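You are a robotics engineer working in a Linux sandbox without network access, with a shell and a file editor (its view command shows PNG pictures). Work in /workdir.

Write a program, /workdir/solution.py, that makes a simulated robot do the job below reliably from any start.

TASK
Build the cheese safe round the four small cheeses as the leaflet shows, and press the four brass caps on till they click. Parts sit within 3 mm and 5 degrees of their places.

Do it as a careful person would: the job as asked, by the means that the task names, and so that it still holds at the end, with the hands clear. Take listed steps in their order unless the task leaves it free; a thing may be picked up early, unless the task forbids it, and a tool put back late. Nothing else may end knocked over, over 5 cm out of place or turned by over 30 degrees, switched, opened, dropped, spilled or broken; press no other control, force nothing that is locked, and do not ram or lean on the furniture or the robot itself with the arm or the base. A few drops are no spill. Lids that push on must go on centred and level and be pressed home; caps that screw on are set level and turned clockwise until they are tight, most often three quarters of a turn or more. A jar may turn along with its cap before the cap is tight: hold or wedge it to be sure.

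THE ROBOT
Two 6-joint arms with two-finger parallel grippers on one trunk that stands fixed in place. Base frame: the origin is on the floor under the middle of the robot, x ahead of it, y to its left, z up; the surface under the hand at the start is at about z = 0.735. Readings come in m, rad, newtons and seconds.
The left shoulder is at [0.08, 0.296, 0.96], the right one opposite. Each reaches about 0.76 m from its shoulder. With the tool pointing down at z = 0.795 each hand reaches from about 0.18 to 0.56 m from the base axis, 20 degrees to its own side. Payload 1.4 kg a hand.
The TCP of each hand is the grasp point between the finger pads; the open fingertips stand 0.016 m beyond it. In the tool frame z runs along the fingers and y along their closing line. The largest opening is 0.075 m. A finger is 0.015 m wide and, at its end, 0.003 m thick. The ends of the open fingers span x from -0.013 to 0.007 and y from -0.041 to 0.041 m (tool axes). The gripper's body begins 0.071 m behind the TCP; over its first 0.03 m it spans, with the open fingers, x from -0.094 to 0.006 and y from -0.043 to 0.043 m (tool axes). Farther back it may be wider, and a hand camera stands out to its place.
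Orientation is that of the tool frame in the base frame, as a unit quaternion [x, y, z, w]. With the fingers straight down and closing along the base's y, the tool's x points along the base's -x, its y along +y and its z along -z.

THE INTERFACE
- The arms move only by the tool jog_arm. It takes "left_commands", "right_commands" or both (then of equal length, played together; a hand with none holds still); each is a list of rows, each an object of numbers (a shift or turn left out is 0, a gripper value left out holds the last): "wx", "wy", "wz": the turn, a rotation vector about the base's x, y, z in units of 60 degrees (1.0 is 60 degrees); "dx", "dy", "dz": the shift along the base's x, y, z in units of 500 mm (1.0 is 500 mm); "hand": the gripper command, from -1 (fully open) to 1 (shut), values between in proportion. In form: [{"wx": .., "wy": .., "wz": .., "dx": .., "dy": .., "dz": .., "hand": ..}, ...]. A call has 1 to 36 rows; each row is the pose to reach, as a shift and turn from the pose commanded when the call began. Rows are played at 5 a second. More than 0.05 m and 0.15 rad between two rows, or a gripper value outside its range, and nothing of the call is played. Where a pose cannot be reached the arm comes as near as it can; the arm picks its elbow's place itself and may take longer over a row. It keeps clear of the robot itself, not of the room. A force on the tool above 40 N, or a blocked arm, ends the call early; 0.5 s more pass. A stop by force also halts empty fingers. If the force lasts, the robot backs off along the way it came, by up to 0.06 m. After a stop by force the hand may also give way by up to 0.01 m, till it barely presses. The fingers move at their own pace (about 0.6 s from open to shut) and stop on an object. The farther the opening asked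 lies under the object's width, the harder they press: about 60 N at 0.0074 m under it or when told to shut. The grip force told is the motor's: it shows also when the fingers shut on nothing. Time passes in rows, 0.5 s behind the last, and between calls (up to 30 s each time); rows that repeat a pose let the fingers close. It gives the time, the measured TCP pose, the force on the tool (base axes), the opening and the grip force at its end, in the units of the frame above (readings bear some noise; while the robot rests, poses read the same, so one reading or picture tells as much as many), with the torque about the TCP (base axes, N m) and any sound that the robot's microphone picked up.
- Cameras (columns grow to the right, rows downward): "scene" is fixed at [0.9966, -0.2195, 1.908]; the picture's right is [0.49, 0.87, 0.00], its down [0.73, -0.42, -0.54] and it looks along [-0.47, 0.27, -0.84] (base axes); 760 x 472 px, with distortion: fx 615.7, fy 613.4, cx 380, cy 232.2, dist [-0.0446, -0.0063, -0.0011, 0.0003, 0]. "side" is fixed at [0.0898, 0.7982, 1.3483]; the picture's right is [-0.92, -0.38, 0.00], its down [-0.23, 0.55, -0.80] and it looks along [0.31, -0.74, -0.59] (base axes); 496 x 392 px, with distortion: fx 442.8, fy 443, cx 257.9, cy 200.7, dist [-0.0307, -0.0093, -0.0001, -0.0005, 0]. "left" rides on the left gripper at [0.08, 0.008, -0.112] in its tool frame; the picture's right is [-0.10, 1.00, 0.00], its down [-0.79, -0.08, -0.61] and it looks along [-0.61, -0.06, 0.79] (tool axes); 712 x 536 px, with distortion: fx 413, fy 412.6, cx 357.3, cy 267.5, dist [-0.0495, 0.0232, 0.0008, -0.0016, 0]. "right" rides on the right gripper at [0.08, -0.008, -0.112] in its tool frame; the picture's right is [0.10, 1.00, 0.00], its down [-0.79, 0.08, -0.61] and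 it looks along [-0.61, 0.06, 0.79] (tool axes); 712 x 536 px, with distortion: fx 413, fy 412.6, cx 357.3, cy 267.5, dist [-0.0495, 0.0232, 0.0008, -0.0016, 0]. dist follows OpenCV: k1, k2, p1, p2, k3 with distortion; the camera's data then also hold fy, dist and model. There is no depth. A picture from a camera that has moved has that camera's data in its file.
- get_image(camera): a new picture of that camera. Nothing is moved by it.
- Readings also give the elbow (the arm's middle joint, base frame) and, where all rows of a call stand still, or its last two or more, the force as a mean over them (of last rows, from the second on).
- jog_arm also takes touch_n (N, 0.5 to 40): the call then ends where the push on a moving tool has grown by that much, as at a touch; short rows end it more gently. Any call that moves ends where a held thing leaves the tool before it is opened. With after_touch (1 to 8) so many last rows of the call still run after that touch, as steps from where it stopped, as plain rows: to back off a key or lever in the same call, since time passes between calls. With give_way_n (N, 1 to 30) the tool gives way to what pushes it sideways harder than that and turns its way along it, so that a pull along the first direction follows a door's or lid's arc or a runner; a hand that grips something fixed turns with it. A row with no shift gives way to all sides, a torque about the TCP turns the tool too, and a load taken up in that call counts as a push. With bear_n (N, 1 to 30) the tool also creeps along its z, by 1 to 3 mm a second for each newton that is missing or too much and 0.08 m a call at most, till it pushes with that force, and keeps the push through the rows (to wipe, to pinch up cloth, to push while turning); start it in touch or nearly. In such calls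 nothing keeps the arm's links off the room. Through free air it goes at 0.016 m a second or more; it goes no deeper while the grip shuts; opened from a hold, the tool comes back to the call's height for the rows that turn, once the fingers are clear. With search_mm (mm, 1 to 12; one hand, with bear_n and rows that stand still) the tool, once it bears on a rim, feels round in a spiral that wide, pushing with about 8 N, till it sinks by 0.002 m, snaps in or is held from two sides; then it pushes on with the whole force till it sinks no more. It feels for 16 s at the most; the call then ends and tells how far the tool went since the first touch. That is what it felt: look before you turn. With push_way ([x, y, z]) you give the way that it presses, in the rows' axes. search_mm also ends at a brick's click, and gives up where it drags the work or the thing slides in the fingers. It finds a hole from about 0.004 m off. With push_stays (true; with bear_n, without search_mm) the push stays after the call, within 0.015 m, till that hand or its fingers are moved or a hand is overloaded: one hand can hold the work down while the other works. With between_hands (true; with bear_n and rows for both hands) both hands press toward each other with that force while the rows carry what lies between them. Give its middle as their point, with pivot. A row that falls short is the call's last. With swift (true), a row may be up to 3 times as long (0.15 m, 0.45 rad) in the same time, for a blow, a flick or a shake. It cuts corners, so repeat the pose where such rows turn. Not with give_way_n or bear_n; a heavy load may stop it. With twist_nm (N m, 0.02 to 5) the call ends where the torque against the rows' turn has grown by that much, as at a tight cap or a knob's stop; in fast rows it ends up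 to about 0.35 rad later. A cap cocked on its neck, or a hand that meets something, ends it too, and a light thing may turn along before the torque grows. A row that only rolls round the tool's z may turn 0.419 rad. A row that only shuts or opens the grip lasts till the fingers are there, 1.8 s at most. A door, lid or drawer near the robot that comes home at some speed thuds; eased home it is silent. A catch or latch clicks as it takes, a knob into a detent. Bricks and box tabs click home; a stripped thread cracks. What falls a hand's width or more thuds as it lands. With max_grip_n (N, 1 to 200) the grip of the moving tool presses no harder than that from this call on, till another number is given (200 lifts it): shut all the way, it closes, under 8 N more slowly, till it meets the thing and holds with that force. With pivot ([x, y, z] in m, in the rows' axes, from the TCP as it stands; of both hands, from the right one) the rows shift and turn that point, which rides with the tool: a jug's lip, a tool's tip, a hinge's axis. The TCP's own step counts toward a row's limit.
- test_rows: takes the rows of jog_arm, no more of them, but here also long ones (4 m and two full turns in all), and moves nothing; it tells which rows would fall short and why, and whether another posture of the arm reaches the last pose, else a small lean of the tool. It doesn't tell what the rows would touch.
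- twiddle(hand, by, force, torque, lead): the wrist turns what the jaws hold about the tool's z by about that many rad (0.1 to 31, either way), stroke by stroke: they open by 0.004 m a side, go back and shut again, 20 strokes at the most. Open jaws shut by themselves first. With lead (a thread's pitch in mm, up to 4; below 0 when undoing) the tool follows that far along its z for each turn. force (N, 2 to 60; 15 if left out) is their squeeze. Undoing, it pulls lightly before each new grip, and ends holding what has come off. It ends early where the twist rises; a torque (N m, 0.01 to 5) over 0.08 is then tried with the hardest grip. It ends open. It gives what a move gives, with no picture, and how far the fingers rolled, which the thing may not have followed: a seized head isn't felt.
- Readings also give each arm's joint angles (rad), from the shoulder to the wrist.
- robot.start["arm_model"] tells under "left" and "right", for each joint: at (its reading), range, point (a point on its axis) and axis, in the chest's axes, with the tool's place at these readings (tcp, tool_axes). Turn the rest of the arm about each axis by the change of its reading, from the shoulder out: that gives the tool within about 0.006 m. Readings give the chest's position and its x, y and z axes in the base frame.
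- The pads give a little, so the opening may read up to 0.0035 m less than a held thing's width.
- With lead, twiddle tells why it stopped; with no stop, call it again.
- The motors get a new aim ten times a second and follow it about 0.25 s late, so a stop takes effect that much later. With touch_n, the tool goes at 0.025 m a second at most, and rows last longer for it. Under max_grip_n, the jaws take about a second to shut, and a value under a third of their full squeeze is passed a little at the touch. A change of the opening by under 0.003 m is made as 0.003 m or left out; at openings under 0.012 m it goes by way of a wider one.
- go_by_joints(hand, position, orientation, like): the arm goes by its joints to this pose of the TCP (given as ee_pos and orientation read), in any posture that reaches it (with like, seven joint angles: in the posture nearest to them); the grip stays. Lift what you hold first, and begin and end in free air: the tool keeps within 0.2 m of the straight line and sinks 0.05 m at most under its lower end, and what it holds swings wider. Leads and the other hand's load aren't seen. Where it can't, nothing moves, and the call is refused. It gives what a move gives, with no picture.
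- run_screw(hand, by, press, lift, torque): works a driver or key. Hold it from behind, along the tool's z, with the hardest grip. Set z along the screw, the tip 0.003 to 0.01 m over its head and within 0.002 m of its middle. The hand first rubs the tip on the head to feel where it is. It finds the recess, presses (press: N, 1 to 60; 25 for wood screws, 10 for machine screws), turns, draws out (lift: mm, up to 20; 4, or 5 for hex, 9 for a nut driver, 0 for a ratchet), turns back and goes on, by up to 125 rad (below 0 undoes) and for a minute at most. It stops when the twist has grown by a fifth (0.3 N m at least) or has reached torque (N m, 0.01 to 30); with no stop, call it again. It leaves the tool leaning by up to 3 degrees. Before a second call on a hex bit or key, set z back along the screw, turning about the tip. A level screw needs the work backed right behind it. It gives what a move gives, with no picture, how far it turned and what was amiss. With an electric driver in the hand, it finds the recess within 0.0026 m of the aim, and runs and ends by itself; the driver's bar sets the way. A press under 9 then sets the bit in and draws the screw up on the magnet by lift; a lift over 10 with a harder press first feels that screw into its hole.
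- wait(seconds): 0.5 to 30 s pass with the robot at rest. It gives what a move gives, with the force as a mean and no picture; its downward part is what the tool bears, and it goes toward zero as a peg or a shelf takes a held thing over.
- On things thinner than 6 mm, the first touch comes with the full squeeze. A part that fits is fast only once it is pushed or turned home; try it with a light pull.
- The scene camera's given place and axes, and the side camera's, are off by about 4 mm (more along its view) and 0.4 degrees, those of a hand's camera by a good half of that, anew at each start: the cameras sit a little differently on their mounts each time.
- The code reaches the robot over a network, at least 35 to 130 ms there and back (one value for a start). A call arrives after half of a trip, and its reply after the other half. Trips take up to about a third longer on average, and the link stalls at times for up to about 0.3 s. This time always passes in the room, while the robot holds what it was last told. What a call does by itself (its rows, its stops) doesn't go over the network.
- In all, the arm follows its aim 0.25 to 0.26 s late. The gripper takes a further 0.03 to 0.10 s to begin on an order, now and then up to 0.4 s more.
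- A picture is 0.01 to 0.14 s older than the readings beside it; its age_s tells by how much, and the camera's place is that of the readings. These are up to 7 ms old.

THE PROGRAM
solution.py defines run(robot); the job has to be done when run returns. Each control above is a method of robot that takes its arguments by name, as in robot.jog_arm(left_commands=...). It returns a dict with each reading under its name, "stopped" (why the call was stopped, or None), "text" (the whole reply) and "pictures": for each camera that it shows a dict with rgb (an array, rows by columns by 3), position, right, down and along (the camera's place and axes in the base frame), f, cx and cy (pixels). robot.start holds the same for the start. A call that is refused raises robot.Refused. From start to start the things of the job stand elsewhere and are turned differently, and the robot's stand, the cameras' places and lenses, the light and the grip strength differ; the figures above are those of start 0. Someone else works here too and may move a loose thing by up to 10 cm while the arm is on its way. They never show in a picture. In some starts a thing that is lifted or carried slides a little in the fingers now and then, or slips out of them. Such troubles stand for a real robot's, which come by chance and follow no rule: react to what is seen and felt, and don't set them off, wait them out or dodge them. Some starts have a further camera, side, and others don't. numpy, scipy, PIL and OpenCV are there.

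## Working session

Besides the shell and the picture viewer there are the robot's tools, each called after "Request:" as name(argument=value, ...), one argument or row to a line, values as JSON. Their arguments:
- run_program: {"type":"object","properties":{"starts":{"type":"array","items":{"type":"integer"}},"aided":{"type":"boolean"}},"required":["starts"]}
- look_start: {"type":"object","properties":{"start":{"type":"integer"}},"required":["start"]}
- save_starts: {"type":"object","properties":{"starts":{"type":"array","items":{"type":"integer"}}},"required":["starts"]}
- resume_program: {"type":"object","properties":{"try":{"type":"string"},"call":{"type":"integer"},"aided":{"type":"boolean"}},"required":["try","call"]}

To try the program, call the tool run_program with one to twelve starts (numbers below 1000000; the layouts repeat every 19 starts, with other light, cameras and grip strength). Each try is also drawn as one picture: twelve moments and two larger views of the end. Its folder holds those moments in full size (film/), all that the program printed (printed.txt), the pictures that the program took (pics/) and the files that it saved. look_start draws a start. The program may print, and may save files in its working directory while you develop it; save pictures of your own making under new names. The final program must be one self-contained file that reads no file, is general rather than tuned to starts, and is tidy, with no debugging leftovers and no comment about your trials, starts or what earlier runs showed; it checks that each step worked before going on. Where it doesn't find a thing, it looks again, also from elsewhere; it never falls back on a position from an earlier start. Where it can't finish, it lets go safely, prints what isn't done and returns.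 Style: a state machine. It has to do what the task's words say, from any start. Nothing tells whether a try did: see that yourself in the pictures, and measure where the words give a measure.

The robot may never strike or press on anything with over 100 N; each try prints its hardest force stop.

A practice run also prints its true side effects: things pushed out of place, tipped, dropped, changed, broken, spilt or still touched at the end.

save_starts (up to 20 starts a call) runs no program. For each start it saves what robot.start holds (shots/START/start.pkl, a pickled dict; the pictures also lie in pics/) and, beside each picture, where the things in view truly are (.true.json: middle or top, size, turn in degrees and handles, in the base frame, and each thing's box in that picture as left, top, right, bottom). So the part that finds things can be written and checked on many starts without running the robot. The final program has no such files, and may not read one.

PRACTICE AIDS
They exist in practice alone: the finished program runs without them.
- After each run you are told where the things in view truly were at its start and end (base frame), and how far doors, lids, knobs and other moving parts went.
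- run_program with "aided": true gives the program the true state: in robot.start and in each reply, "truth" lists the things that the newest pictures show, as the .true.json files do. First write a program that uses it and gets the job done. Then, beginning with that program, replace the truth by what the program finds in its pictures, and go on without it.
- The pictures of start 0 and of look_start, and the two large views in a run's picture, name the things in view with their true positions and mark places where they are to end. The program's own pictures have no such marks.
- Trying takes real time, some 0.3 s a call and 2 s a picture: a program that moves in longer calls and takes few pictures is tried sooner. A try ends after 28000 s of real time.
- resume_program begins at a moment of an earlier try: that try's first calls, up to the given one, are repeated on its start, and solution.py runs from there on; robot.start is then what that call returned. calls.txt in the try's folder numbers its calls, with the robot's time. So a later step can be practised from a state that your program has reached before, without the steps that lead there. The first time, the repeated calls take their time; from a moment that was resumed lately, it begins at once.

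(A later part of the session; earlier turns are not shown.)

View /workdir/v/a.png

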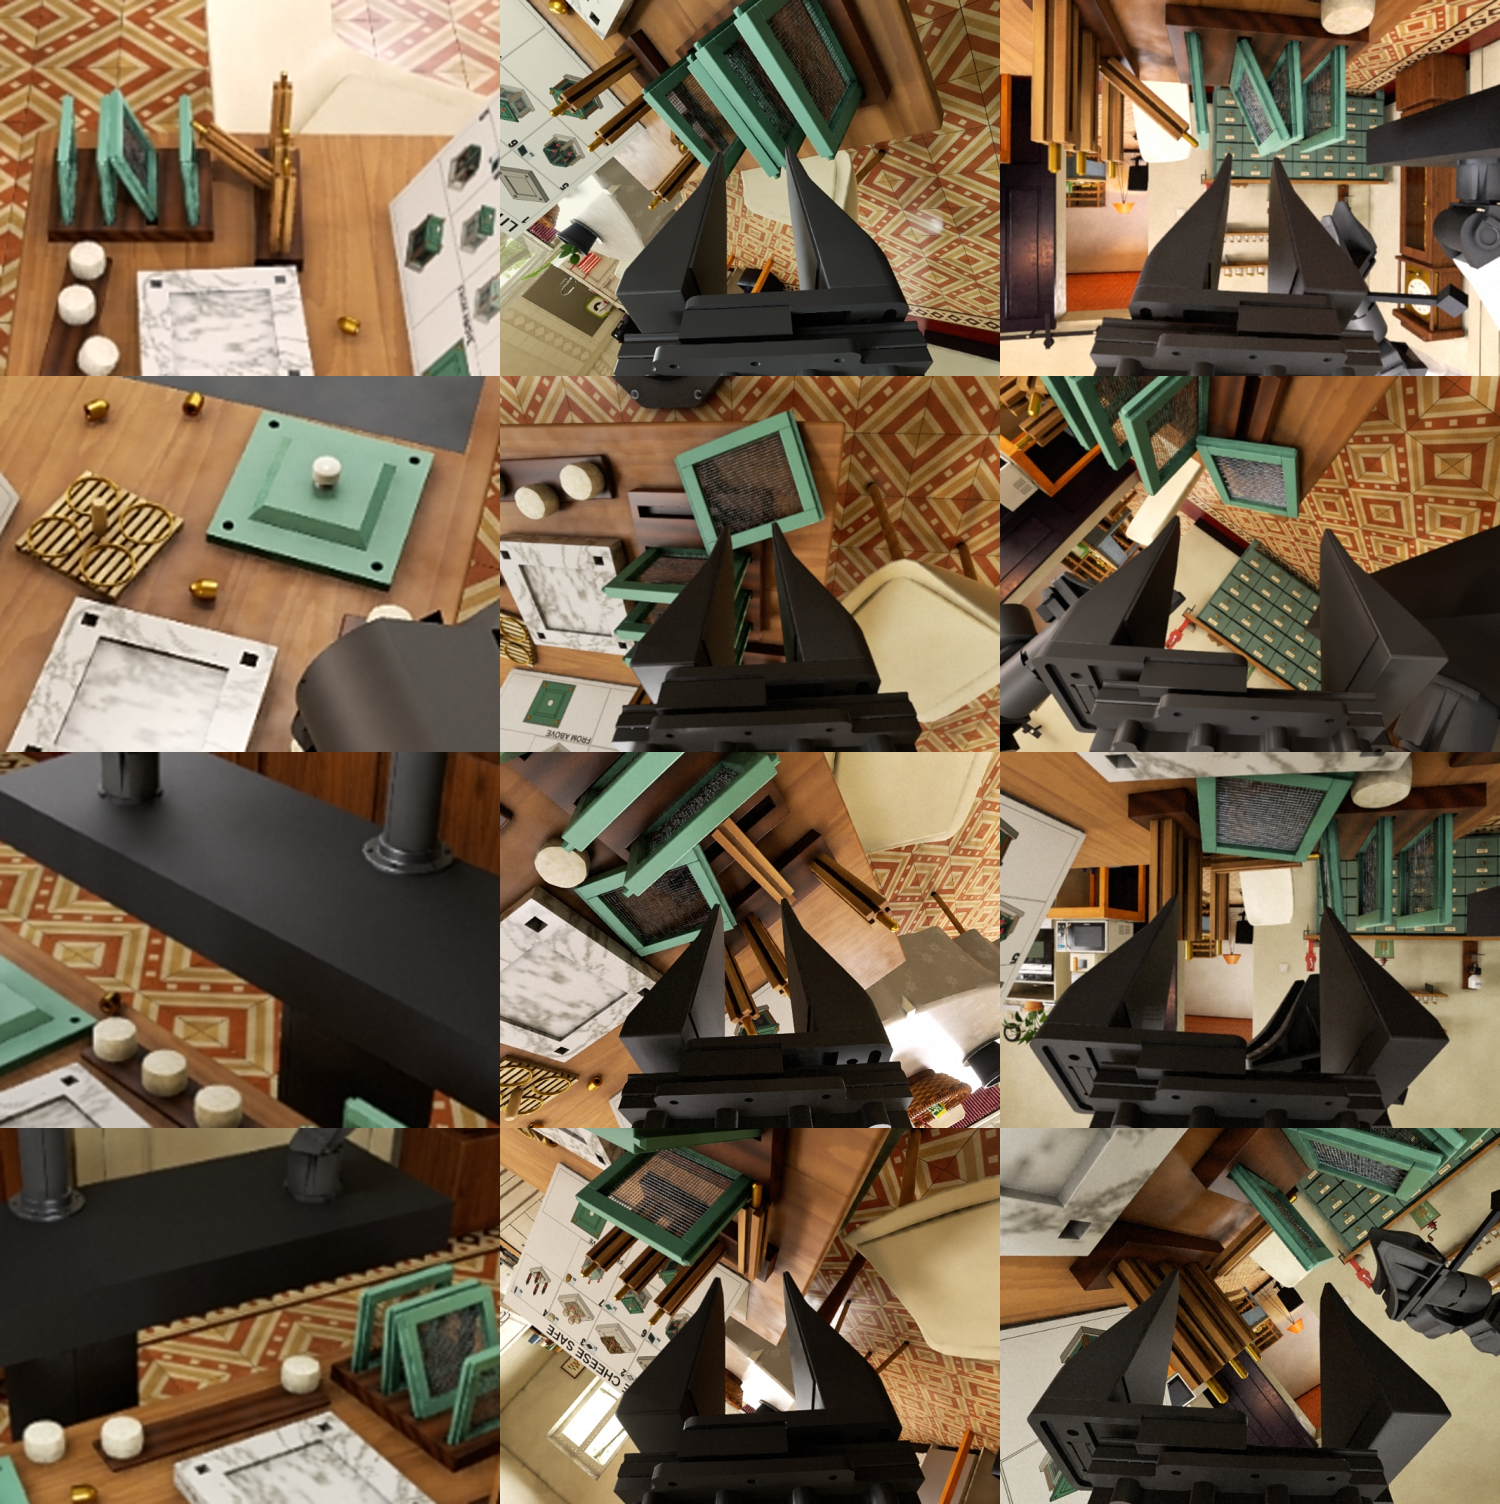

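```bash
cd /workdir && wc -l src/*.py && cat src/70_cell.py
```

```text
    18 src/00_head.py
    99 src/10_math.py
   168 src/20_solids.py
   123 src/25_parts.py
    50 src/26_hand.py
    82 src/30_camera.py
   107 src/40_fit.py
   101 src/45_seek.py
   213 src/50_belief.py
   315 src/60_arm.py
   404 src/70_cell.py
   283 src/75_plan.py
   484 src/80_build.py
  2447 total


# ---------------------------------------------------------------- the table as the robot knows it

KIT = {"base": 1, "roof": 1, "holder": 1, "panel": 4, "stand": 1, "post": 4, "leaflet": 1, "rack": 1, "cheese": 4, "cap": 4}
TURNS = {SHAPES["rack"]: (range(0, 180, 30), 8), SHAPES["bare cap"]: (range(0, 360, 45), 16),
         SHAPES["cheese"]: ((0,), 0.1), SHAPES["leaflet"]: ((-4, 0, 4), 3)}
LANDMARKS = {"base": 3.0, "roof": 2.0, "panel": 1.0, "rack": 0.8, "post": 0.5}      # how surely each is fitted
PATCHES = spots(np.arange(0.23, 0.84, 0.05), np.arange(-0.5, 0.51, 0.05), TABLE + 0.01)
CHART = np.stack(np.meshgrid(np.arange(120) * 0.01, np.arange(200) * 0.01 - 1, indexing="ij"), -1)


class Thing(Frame):
    def __init__(self, belief, kind):
        super().__init__(belief, np.eye(4), spread(1, 1))
        self.kind, self.shape = kind, SHAPES[kind]
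        self.known = self.sure = self.home = False          # found, seen from near by, in its place
        self.glances = 0                                    # spent on it since it was last found
        self.handy = False                                  # will be within reach when its turn comes
        self.members, self.whole = [], None                 # the parts that stand fast in it, and its shape with them

    @property
    def looks(self):
        return self.whole if self.members else self.shape

    def carry(self, members):
        self.members, self.whole = members, joined(self.shape, [(t.local, t.shape) for t in members])

    @property
    def hand(self):
        return self.parent if isinstance(self.parent, Arm) else None

    @property
    def middle(self):
        return apply(self.T, self.shape.middle)

    def play(self, size):
        """The covariance of a slip by about this many mm: in the fingers if it is held, else where it stands."""
        if self.hand:
            A, cov = adjoint(inv(self.local)), spread(np.array([1, 0.2, 1]) * size, np.array([0.4, 1.5, 0.4]) * size)
        else:
            A = adjoint(inv(self.T) @ pose(None, self.middle))
            cov = spread(np.array([1, 1, 0.3]) * size, np.array([0.3, 0.3, 1.5]) * size)
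        return A @ cov @ A.T


class Cell:
    """The robot, its cameras and the things before it."""

    def __init__(self, robot):
        self.robot, self.belief, self.rng = robot, Belief(), np.random.default_rng(0)
        self.arms = {side: Arm(self, side) for side in SIDES}
        self.left, self.right = self.arms.values()
        self.left.other, self.right.other = self.right, self.left
        self.cameras, self.lenses = {}, {}
        self.things = [Thing(self.belief, kind) for kind, count in KIT.items() for _ in range(count)]
        for name, data in robot.start["pictures"].items():
            self.lenses[name] = Picture(name, data)
            if name in SIDES:
                self.cameras[name] = Frame(self.belief, MOUNTS[name], spread(np.array([1.3, 1.3, 3]), 0.22), self.arms[name])
            else:
                self.cameras[name] = Frame(self.belief, self.lenses[name].given, spread(np.array([4, 4, 8]), 0.4))
        self.imagined, self.dropped, self.watched, self.unseen = [], [], [], np.ones(len(PATCHES), bool)
        self.last_loss, self.snaps = PATCHES.mean(0), 0
        self.ground = 0.16 + 3 * np.maximum(CHART[..., 0] - 0.6, 0)

    def call(self, control, **arguments):
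        """Uses a control of the robot, and counts the snaps that it hears."""
        try:
            reply = getattr(self.robot, control)(**arguments)
        except self.robot.Refused as refusal:
            raise Trouble(str(refusal)) from refusal
        self.snaps += any(sound in str(reply.get("heard")) for sound in ("snap", "click"))
        return reply

    def known(self, *kinds):
        return [t for t in self.things if t.known and (not kinds or t.kind in kinds)]

    def obstacles(self, ignore=()):
        gone = {place.kind for place in self.imagined}
        there = [t for t in self.known() if t not in ignore and t.kind not in gone and not t.hand]
        return [(t.T, t.shape) for t in there] + [(place.seats()[0], SHAPES[place.kind]) for place in self.imagined]

    @contextlib.contextmanager
    def when_filled(self, steps):
        """Plans made meanwhile reckon with the safe as it will stand after some steps."""
        self.imagined = sum(steps, [])
        try:
            yield
        finally:
            self.imagined = []

    def chart(self):
        """Sets how low the arms may go. They keep high until the tall things are known, and always away from the kit."""
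        sure = [t for t in self.known() if t.sure]
        kinds = {t.kind for t in sure}
        if {"holder", "stand"} <= kinds:
            away = np.min([np.linalg.norm(CHART - t.middle[:2], axis=-1) - t.shape.radius for t in sure], 0)
            ground = np.maximum(away - 0.1, -0.004) + 3 * np.maximum(CHART[..., 0] - 0.6, 0) * ("leaflet" not in kinds)
            self.ground = np.minimum(self.ground, ground)
        if "leaflet" in kinds:
            self.ground = np.minimum(self.ground, 0.16)

    def floor(self, P):
        i, j = (np.clip((P[..., k] - CHART[0, 0, k]) / 0.01, 0, CHART.shape[k] - 1).astype(int) for k in (0, 1))
        return TABLE + self.ground[i, j]

    def shoot(self, camera):
        return Picture(camera, self.call("get_image", camera=camera)["pictures"][camera])

    def blockers(self, but=None, postures=None):
        """All that may hide a thing from a camera: (pose, shape) pairs."""
        found = [(t.T, t.shape) for t in self.known() if not but or t not in (but, *but.members)]
        for arm in self.arms.values():
            F = arm.frames((postures or {}).get(arm, arm.q))
            found += [(F[-1], hand_shape(round(arm.opening / MM)))] + [(F[k], shape) for k, shape in LIMBS]
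        return found

    def sight(self, picture, camera_pose, shape, blockers):
        """A function that tells which edges of a shape the picture shows, at a pose in the camera's axes."""
        others = [(inv(T) @ camera_pose, other) for T, other in blockers]

        def visible(T):
            E = shape.seen_from(inv(T)[:3, 3])
            P = apply(T, E[:, AT])
            shown = picture.shows(P)
            return E[shown][~hidden(others, P[shown])]
        return visible

    def see_fingers(self, picture):
        """Learns from the fingers' outline how a hand's camera sits on it."""
        arm, camera = self.arms[picture.camera], self.cameras[picture.camera]
        edges = hand_shape(round(arm.opening / MM, 1)).edges
        fit = Fit(picture, lambda T: edges, inv(camera.local), self.belief.doubt(camera, arm), self.rng)
        if fit.share > 0.6:
            self.belief.learn(camera, arm, fit.information * 0.5, fit.evidence * 0.5)
        return fit

    def match(self, picture, thing, slips=()):
        camera = self.cameras[picture.camera]
        visible = self.sight(picture, camera.T, thing.looks, self.blockers(thing))
        return Fit(picture, visible, self.belief.relative(camera, thing)[0], self.belief.doubt(camera, thing, slips),
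                   self.rng, thing.shape.rough)

    def in_view(self, picture, thing):
        """The share of a thing's edges that the picture should show."""
        camera = self.cameras[picture.camera]
        T = self.belief.relative(camera, thing)[0]
        if not picture.shows(apply(T, thing.looks.balls[::7, :3])).any():
            return 0.0
        shown = self.sight(picture, camera.T, thing.looks, self.blockers(thing))(T)
        return len(shown) / np.clip(len(thing.looks.seen_from(inv(T)[:3, 3])), 1, 300) * (len(shown) >= 14)

    def look(self, camera, *wanted):
        return self.study(self.shoot(camera), *wanted)

    def study(self, picture, *wanted):
        """Learns from a few landmarks and the wanted things in a picture. Tells for each in sight whether it was found."""
        eye, members = self.cameras[picture.camera], [m for t in self.things for m in t.members]
        shares = {t: self.in_view(picture, t) for t in self.known() if t in wanted or t.kind in LANDMARKS and t not in members}
        worth = {t: share * LANDMARKS.get(t.kind, 0.2) / max(0.2, np.linalg.norm(t.T[:3, 3] - eye.T[:3, 3]))
                 for t, share in shares.items() if share > (0.15 if t in wanted else 0.25)}
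        seen, arm = {}, eye.parent
        for k, t in enumerate(sorted(worth, key=worth.get, reverse=True)):
            if k < 4 or t in wanted:
                first = arm and t.kind in ("base", "roof") and not t.hand and not any(seen.values()) and shares[t] > 0.25
                seen[t] = self.see(picture, t, 0.62, [arm.wobble(3), arm.wobble(9)] if first else [])
        for t in wanted:
            if seen.get(t) is False and t.kind != "base":
                seen[t] = self.see(picture, t, 0.55, self.excuses(t, arm))
        self.watched = [t for t in wanted if seen.get(t) and t.hand not in (None, arm)]
        return seen

    def excuses(self, thing, arm):
        """The slips that may be why the camera on an arm doesn't find a thing where it should be."""
        slips = [(thing, thing.play(size)) for size in ((2, 6, 14) if thing.hand and thing.kind in LANDMARKS else (2, 6))]
        if not thing.hand:
            return [] if thing.home else slips
        if thing.hand is not arm:
            return [thing.hand.wobble(3)] + slips
        return [] if thing in self.watched else slips

    def see(self, picture, thing, least, slips=()):
        """Fits one thing and learns from it. One of some slips is believed if it fits much better with that."""
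        def merit(fit):
            return fit.share * (fit.surprise < 30)

        fit, (node, more) = self.match(picture, thing), (thing, 0)
        for slip in slips:
            other = self.match(picture, thing, [slip]) if merit(fit) < 0.8 else fit
            if merit(other) > max(0.66, merit(fit) + 0.12):
                fit, (node, more) = other, slip
        if merit(fit) > least:
            node.loosen(more)
            self.belief.learn(self.cameras[picture.camera], thing, fit.information, fit.evidence)
        return bool(merit(fit) > least)

    def unexplained(self, picture):
        """The pixels that no known thing accounts for."""
        back, mask = inv(self.cameras[picture.camera].T), np.zeros(picture.rgb.shape[:2], np.uint8)
        for T, shape in self.blockers():
            for solid in shape.solids:
                P = apply(back @ T, solid.corners)
                if P[:, 2].min() > 0.02 and np.abs(picture.project(P)).max() < 1e4:
                    cv2.fillConvexPoly(mask, cv2.convexHull(picture.project(P).astype(np.int32)), 1)
        return cv2.dilate(mask, np.ones((3, 3))) == 0

    def best_pose(self, picture, clue, seed, blockers):
        """Fits a shape near a seed, in all the turns that colours don't tell apart. Gives the best fit's merit and pose.
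        A lying cap is tried once more from that pose, as its two ends look much alike."""
        eye, shape, cap = self.cameras[picture.camera].T, clue.shape, clue.shape is SHAPES["bare cap"]
        visible, (turns, yaw) = self.sight(picture, eye, shape, blockers), TURNS.get(shape, ((0,), 5))

        def tried(T, turn, sideways, yaw):
            middle = apply(T, shape.middle)
            T = pose(rz(turn * DEG), middle) @ moved(T, -middle)
            fit = Fit(picture, visible, inv(eye) @ T, clue.doubt(T, sideways, yaw), self.rng, shape.rough)
            if fit.count <= 0.4 * len(shape.seen_from(inv(fit.T)[:3, 3])):
                return 0.0, T
            return fit.share - 0.1 * fit.misfit + (0.25 * hollowness(picture, fit.T) if cap else 0), eye @ fit.T

        fits = [tried(seed, turn, 0.8 * clue.step / MM, yaw) for turn in (turns if not cap or lean(seed) > 1 else (0,))]
        merit, T = max(fits, key=lambda fit: fit[0])
        if cap and lean(seed) > 1 and merit > 0.5:
            fits += [tried(T, turn, 1.2, 8) for turn in (0, 90, 180, 270)]
        return max(fits, key=lambda fit: fit[0])

    def near(self, picture, thing):
        return np.linalg.norm(thing.middle - self.cameras[picture.camera].T[:3, 3]) < 0.4 + 1.2 * thing.shape.radius

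    def seek(self, picture, kind, former):
        """Looks all over a picture, and at some former poses, for the missing things of a kind. Takes in those that it finds."""
        missing = [t for t in self.things if t.kind == kind and not t.known]
        if not missing or kind not in CLUES:
            return
        eye, unexplained, blockers, found = self.cameras[picture.camera].T, self.unexplained(picture), self.blockers(), []
        for clue in CLUES[kind]:
            seeds = clue.seeds(picture, eye, unexplained, TABLE_TOP)
            seeds += [(0.8, T) for T in former if abs(lean(T) - lean(clue.rest)) < 0.3]
            if kind == "cap":
                seeds = [(score - clutter(picture, eye, apply(T, clue.shape.middle)), T) for score, T in seeds]
            for score, seed in sorted(seeds, key=lambda seed: -seed[0])[:len(missing) + len(former) + 3]:
                merit, T = self.best_pose(picture, clue, seed, blockers)
                if merit > 0.55 and merit + 0.5 * score > clue.worth:
                    found.append((merit + 0.5 * score, T, clue))
        for merit, T, clue in sorted(found, key=lambda entry: -entry[0]):
            core = apply(T, clue.shape.middle + 0.7 * (clue.shape.balls[:, :3] - clue.shape.middle))
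            decoy = self.guesses_at(kind, apply(T, clue.shape.middle), 0.02) > (5 if picture.camera in SIDES else 0)
            if missing and not decoy and clearance(np.c_[core, 0 * core[:, 0]][None], self.obstacles())[0] > 0:
                self.take_in(picture, missing.pop(0), clue, T)
                note("  found", kind, apply(T, clue.shape.middle), round(merit, 2))

    def guesses_at(self, kind, spot, within):
        """How often a thing of this kind has been guessed at a spot, and dropped."""
        return sum(k == kind and np.linalg.norm(spot - other) < within for k, other in self.dropped)

    def take_in(self, picture, thing, clue, T):
        """Enters a thing that has been found. A cap is so small that it has to be found twice."""
        eye = self.cameras[picture.camera]
        thing.reset(T, clue.doubt(T, 15, 12))
        fit = Fit(picture, self.sight(picture, eye.T, clue.shape, self.blockers()), inv(eye.T) @ T, clue.doubt(T, 2, 2), self.rng,
                  clue.shape.rough)
        if fit.count:
            self.belief.learn(eye, thing, fit.information, fit.evidence)
        thing.shape, thing.known, thing.sure, thing.glances = clue.shape, True, False, 0
        plain = self.near(picture, thing) and fit.share > 0.7 and self.in_view(picture, thing) > 0.6
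        if thing.kind == "leaflet" or plain and (thing.kind != "cap" or self.guesses_at("cap", thing.middle, 0.008)):
            self.confirm(thing)

    def confirm(self, thing):
        """A thing has been seen from near by. The parts that stand in it now count one by one."""
        thing.shape, thing.sure, thing.glances = SHAPES[thing.kind], True, 0
        kind, poses = ROWS.get(thing.kind, (None, ()))
        for part, local in zip((t for t in self.things if t.kind == kind), poses):
            part.reset(local, spread(np.array([0.7, 0.7, 0.4]), 0.6), thing)
            part.known = part.sure = True

    def lose(self, thing):
        thing.known = thing.sure = thing.handy = False

    def suspect(self, spot):
        """Begins a search anew, from a spot outwards."""
        self.unseen[:], self.last_loss = True, spot

    def misplace(self, thing):
        """A part has got away from where it was."""
        self.lose(thing)
        self.suspect(thing.middle)

    def follow(self, base):
        """The fixed camera looks whether the safe has been shifted, and finds it again."""
        picture, eye = self.shoot("scene"), self.cameras["scene"].T
        if self.in_view(picture, base) < 0.3 or self.see(picture, base, 0.6):
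            return False
        visible, doubt = self.sight(picture, eye, base.looks, self.blockers(base)), CLUES["base"][0].doubt(base.T, 18, 12)
        ways = np.arange(-2, 3) * 0.04
        fits = [Fit(picture, visible, inv(eye) @ moved(base.T, way), doubt, self.rng) for way in spots(ways, ways, 0)]
        best = max(fits, key=lambda fit: fit.share * (fit.count > 60))
        if best.share * (best.count > 60) < 0.68 or apart(base.T, eye @ best.T)[0] < 0.008:
            return False
        base.local = eye @ best.T
        base.loosen(CLUES["base"][0].doubt(base.T, 5, 3))
        self.see(picture, base, 0.6)
        return True

    def check(self, thing):
        """Looks closely at a thing that is only guessed. What no close look confirms is dropped."""
        thing.glances += 1
        self.glance(thing.middle, thing)
        if thing.known and not thing.sure and thing.glances > 3:
            self.dropped += [(thing.kind, thing.middle)] * 3
            self.lose(thing)

    def scan(self, picture):
        """Takes stock in a picture: checks what was only seen from afar, and seeks what is missing."""
        eye = self.cameras[picture.camera]
        guessed = [t for t in self.known() if not t.sure and self.near(picture, t) and self.in_view(picture, t) > 0.6]
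        seen = self.study(picture, *(t for t in guessed if t.kind not in ("rack", "cheese", "cap")))
        if np.trace(self.belief.doubt(None, eye)[3:, 3:]) > (1.5 * DEG) ** 2 and self.known("base"):
            return
        for thing in guessed:
            if seen.get(thing) and thing.kind != "rack":
                self.confirm(thing)
            else:
                self.lose(thing)
                self.dropped.append((thing.kind, thing.middle))
                note("  again", thing.kind, thing.middle)
        former = [t.T for t in guessed if t.kind == "cap"]
        for kind in KIT:
            self.seek(picture, kind, former if kind == "cap" else [])
        if picture.camera in SIDES:
            self.unseen &= ~self.in_sight(self.arms[picture.camera], self.arms[picture.camera].q, PATCHES)
        self.chart()

    def in_sight(self, arm, q, P, but=None):
        """Which points a hand's camera sees well from a posture."""
        eye = arm.frames(q)[-1] @ self.cameras[arm.side].local
        P = apply(inv(eye), P)
        good = self.lenses[arm.side].shows(P, 25) & (np.linalg.norm(P, axis=1) < 0.4 + (1.2 * but.shape.radius if but else 0.1))
        good[good] = ~hidden([(inv(T) @ eye, shape) for T, shape in self.blockers(but, {arm: q})], P[good])
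        return good

    def glance(self, spot, thing=None, arms=None):
        """Brings an empty hand to where its camera sees a spot, or a thing there, and most of what else is in doubt."""
        guessed = [t for t in self.known() if not t.sure]
        others = np.vstack([PATCHES[self.unseen], *(t.middle + UP * t.shape.radius for t in guessed)])
        worth = np.r_[np.full(self.unseen.sum(), 0.01), np.full(len(guessed), 0.15)]
        own = apply(thing.T, thing.shape.balls[::1 + len(thing.shape.balls) // 40, :3]) if thing else spot[None]
        marks = [t for t in self.known("base", "roof") if t is not thing]
        views = []
        for arm in arms or [arm for arm in self.arms.values() if not arm.held]:
            for q in self.vantages(arm, spot, (0.3, 0.36) if thing is None or thing.shape.radius < 0.1 else (0.36, 0.46))[:40]:
                merit = 4 * self.in_sight(arm, q, own, thing).mean() + self.in_sight(arm, q, others) @ worth - arm.stride(arm.q, q)
                merit += 0.5 * max((self.in_sight(arm, q, t.T[:3, 3] + 0.08 * np.c_[CORNERS, (0.3,) * 4], t).mean() for t in marks), default=0)
                views.append((merit, arm, q))
        for _, arm, q in sorted(views, key=lambda view: -view[0])[:4]:
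            try:
                arm.travel(q)
            except NoWay:
                continue
            return self.scan(self.shoot(arm.side))

    def vantages(self, arm, spot, ranges=(0.2, 0.25, 0.32, 0.42)):
        """Free postures from which a hand's camera sees a spot just past the fingertips; the nearer ones first."""
        way, slope, far, roll = (a.ravel() for a in np.meshgrid(np.arange(0, 360, 20) * DEG, np.arange(15, 80, 15) * DEG,
                                                                ranges, np.arange(-80, 81, 40) * DEG))
        R = rz(way) @ ry(slope) @ np.array([[0, 0, 1.0], [1, 0, 0], [0, 1, 0]]) @ rz(roll)
        eyes = spot - R[:, :, 2] * far[:, None]
        q, spare = arm.joints_for(pose(R @ rx(-15 * DEG), eyes) @ inv(self.cameras[arm.side].local), 1)
        order = [k for k in np.argsort(far + self.rng.uniform(0, 0.15, len(far))) if spare[k] > 0.12][:260]
        return q[order][arm.room(q[order], WIDEST) > 0.03] if order else q[:0]

    def information(self, arm, q, thing, origin):
        """What a hand's camera would tell of a thing from a posture, in the axes of a pose."""
        eye, lens = arm.frames(q)[-1] @ self.cameras[arm.side].local, self.lenses[arm.side]
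        T = inv(eye) @ thing.T
        edges = self.sight(lens, eye, thing.looks, self.blockers(thing, {arm: q}))(T)
        if len(edges) < 14:
            return np.zeros((6, 6))
        slope = Outline(lens, edges, T).slope @ adjoint(inv(thing.T) @ origin)
        return slope.T @ slope / (0.5 + len(edges) / 100)

    def watch(self, arm, thing, carrier, spot, anew=False):
        """Brings an empty hand to where its camera best tells how a thing lies to its carrier, at a spot."""
        origin = pose(None, spot)
        A = adjoint(inv(origin) @ thing.T)
        prior = np.linalg.inv(9 * A @ self.belief.doubt(carrier, thing) @ A.T + spread(0.7, 0.7))
        scale = np.array([1, 1, 0.3, 0.03, 0.03, 0.06]) ** 2

        def doubt_after(q):
            own = self.information(arm, q, thing, origin)
            rest = self.information(arm, q, carrier, origin) + np.linalg.inv(spread(3, 0.7))
            after = np.linalg.inv(prior + own @ np.linalg.solve(own + rest, rest))
            return np.sqrt(np.diag(after) @ scale) + 0.1 * MM * arm.stride(arm.q, q) * (-1 if anew else 1)

        stay = [arm.q] if arm.room(arm.q[None])[0] > 0.025 and not anew else []
        for q in sorted(stay + list(self.vantages(arm, spot)[:36]), key=doubt_after)[:3]:
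            try:
                if arm.stride(arm.q, q) > 0:
                    arm.travel(q, False)
                return True
            except NoWay:
                continue
        return False
```

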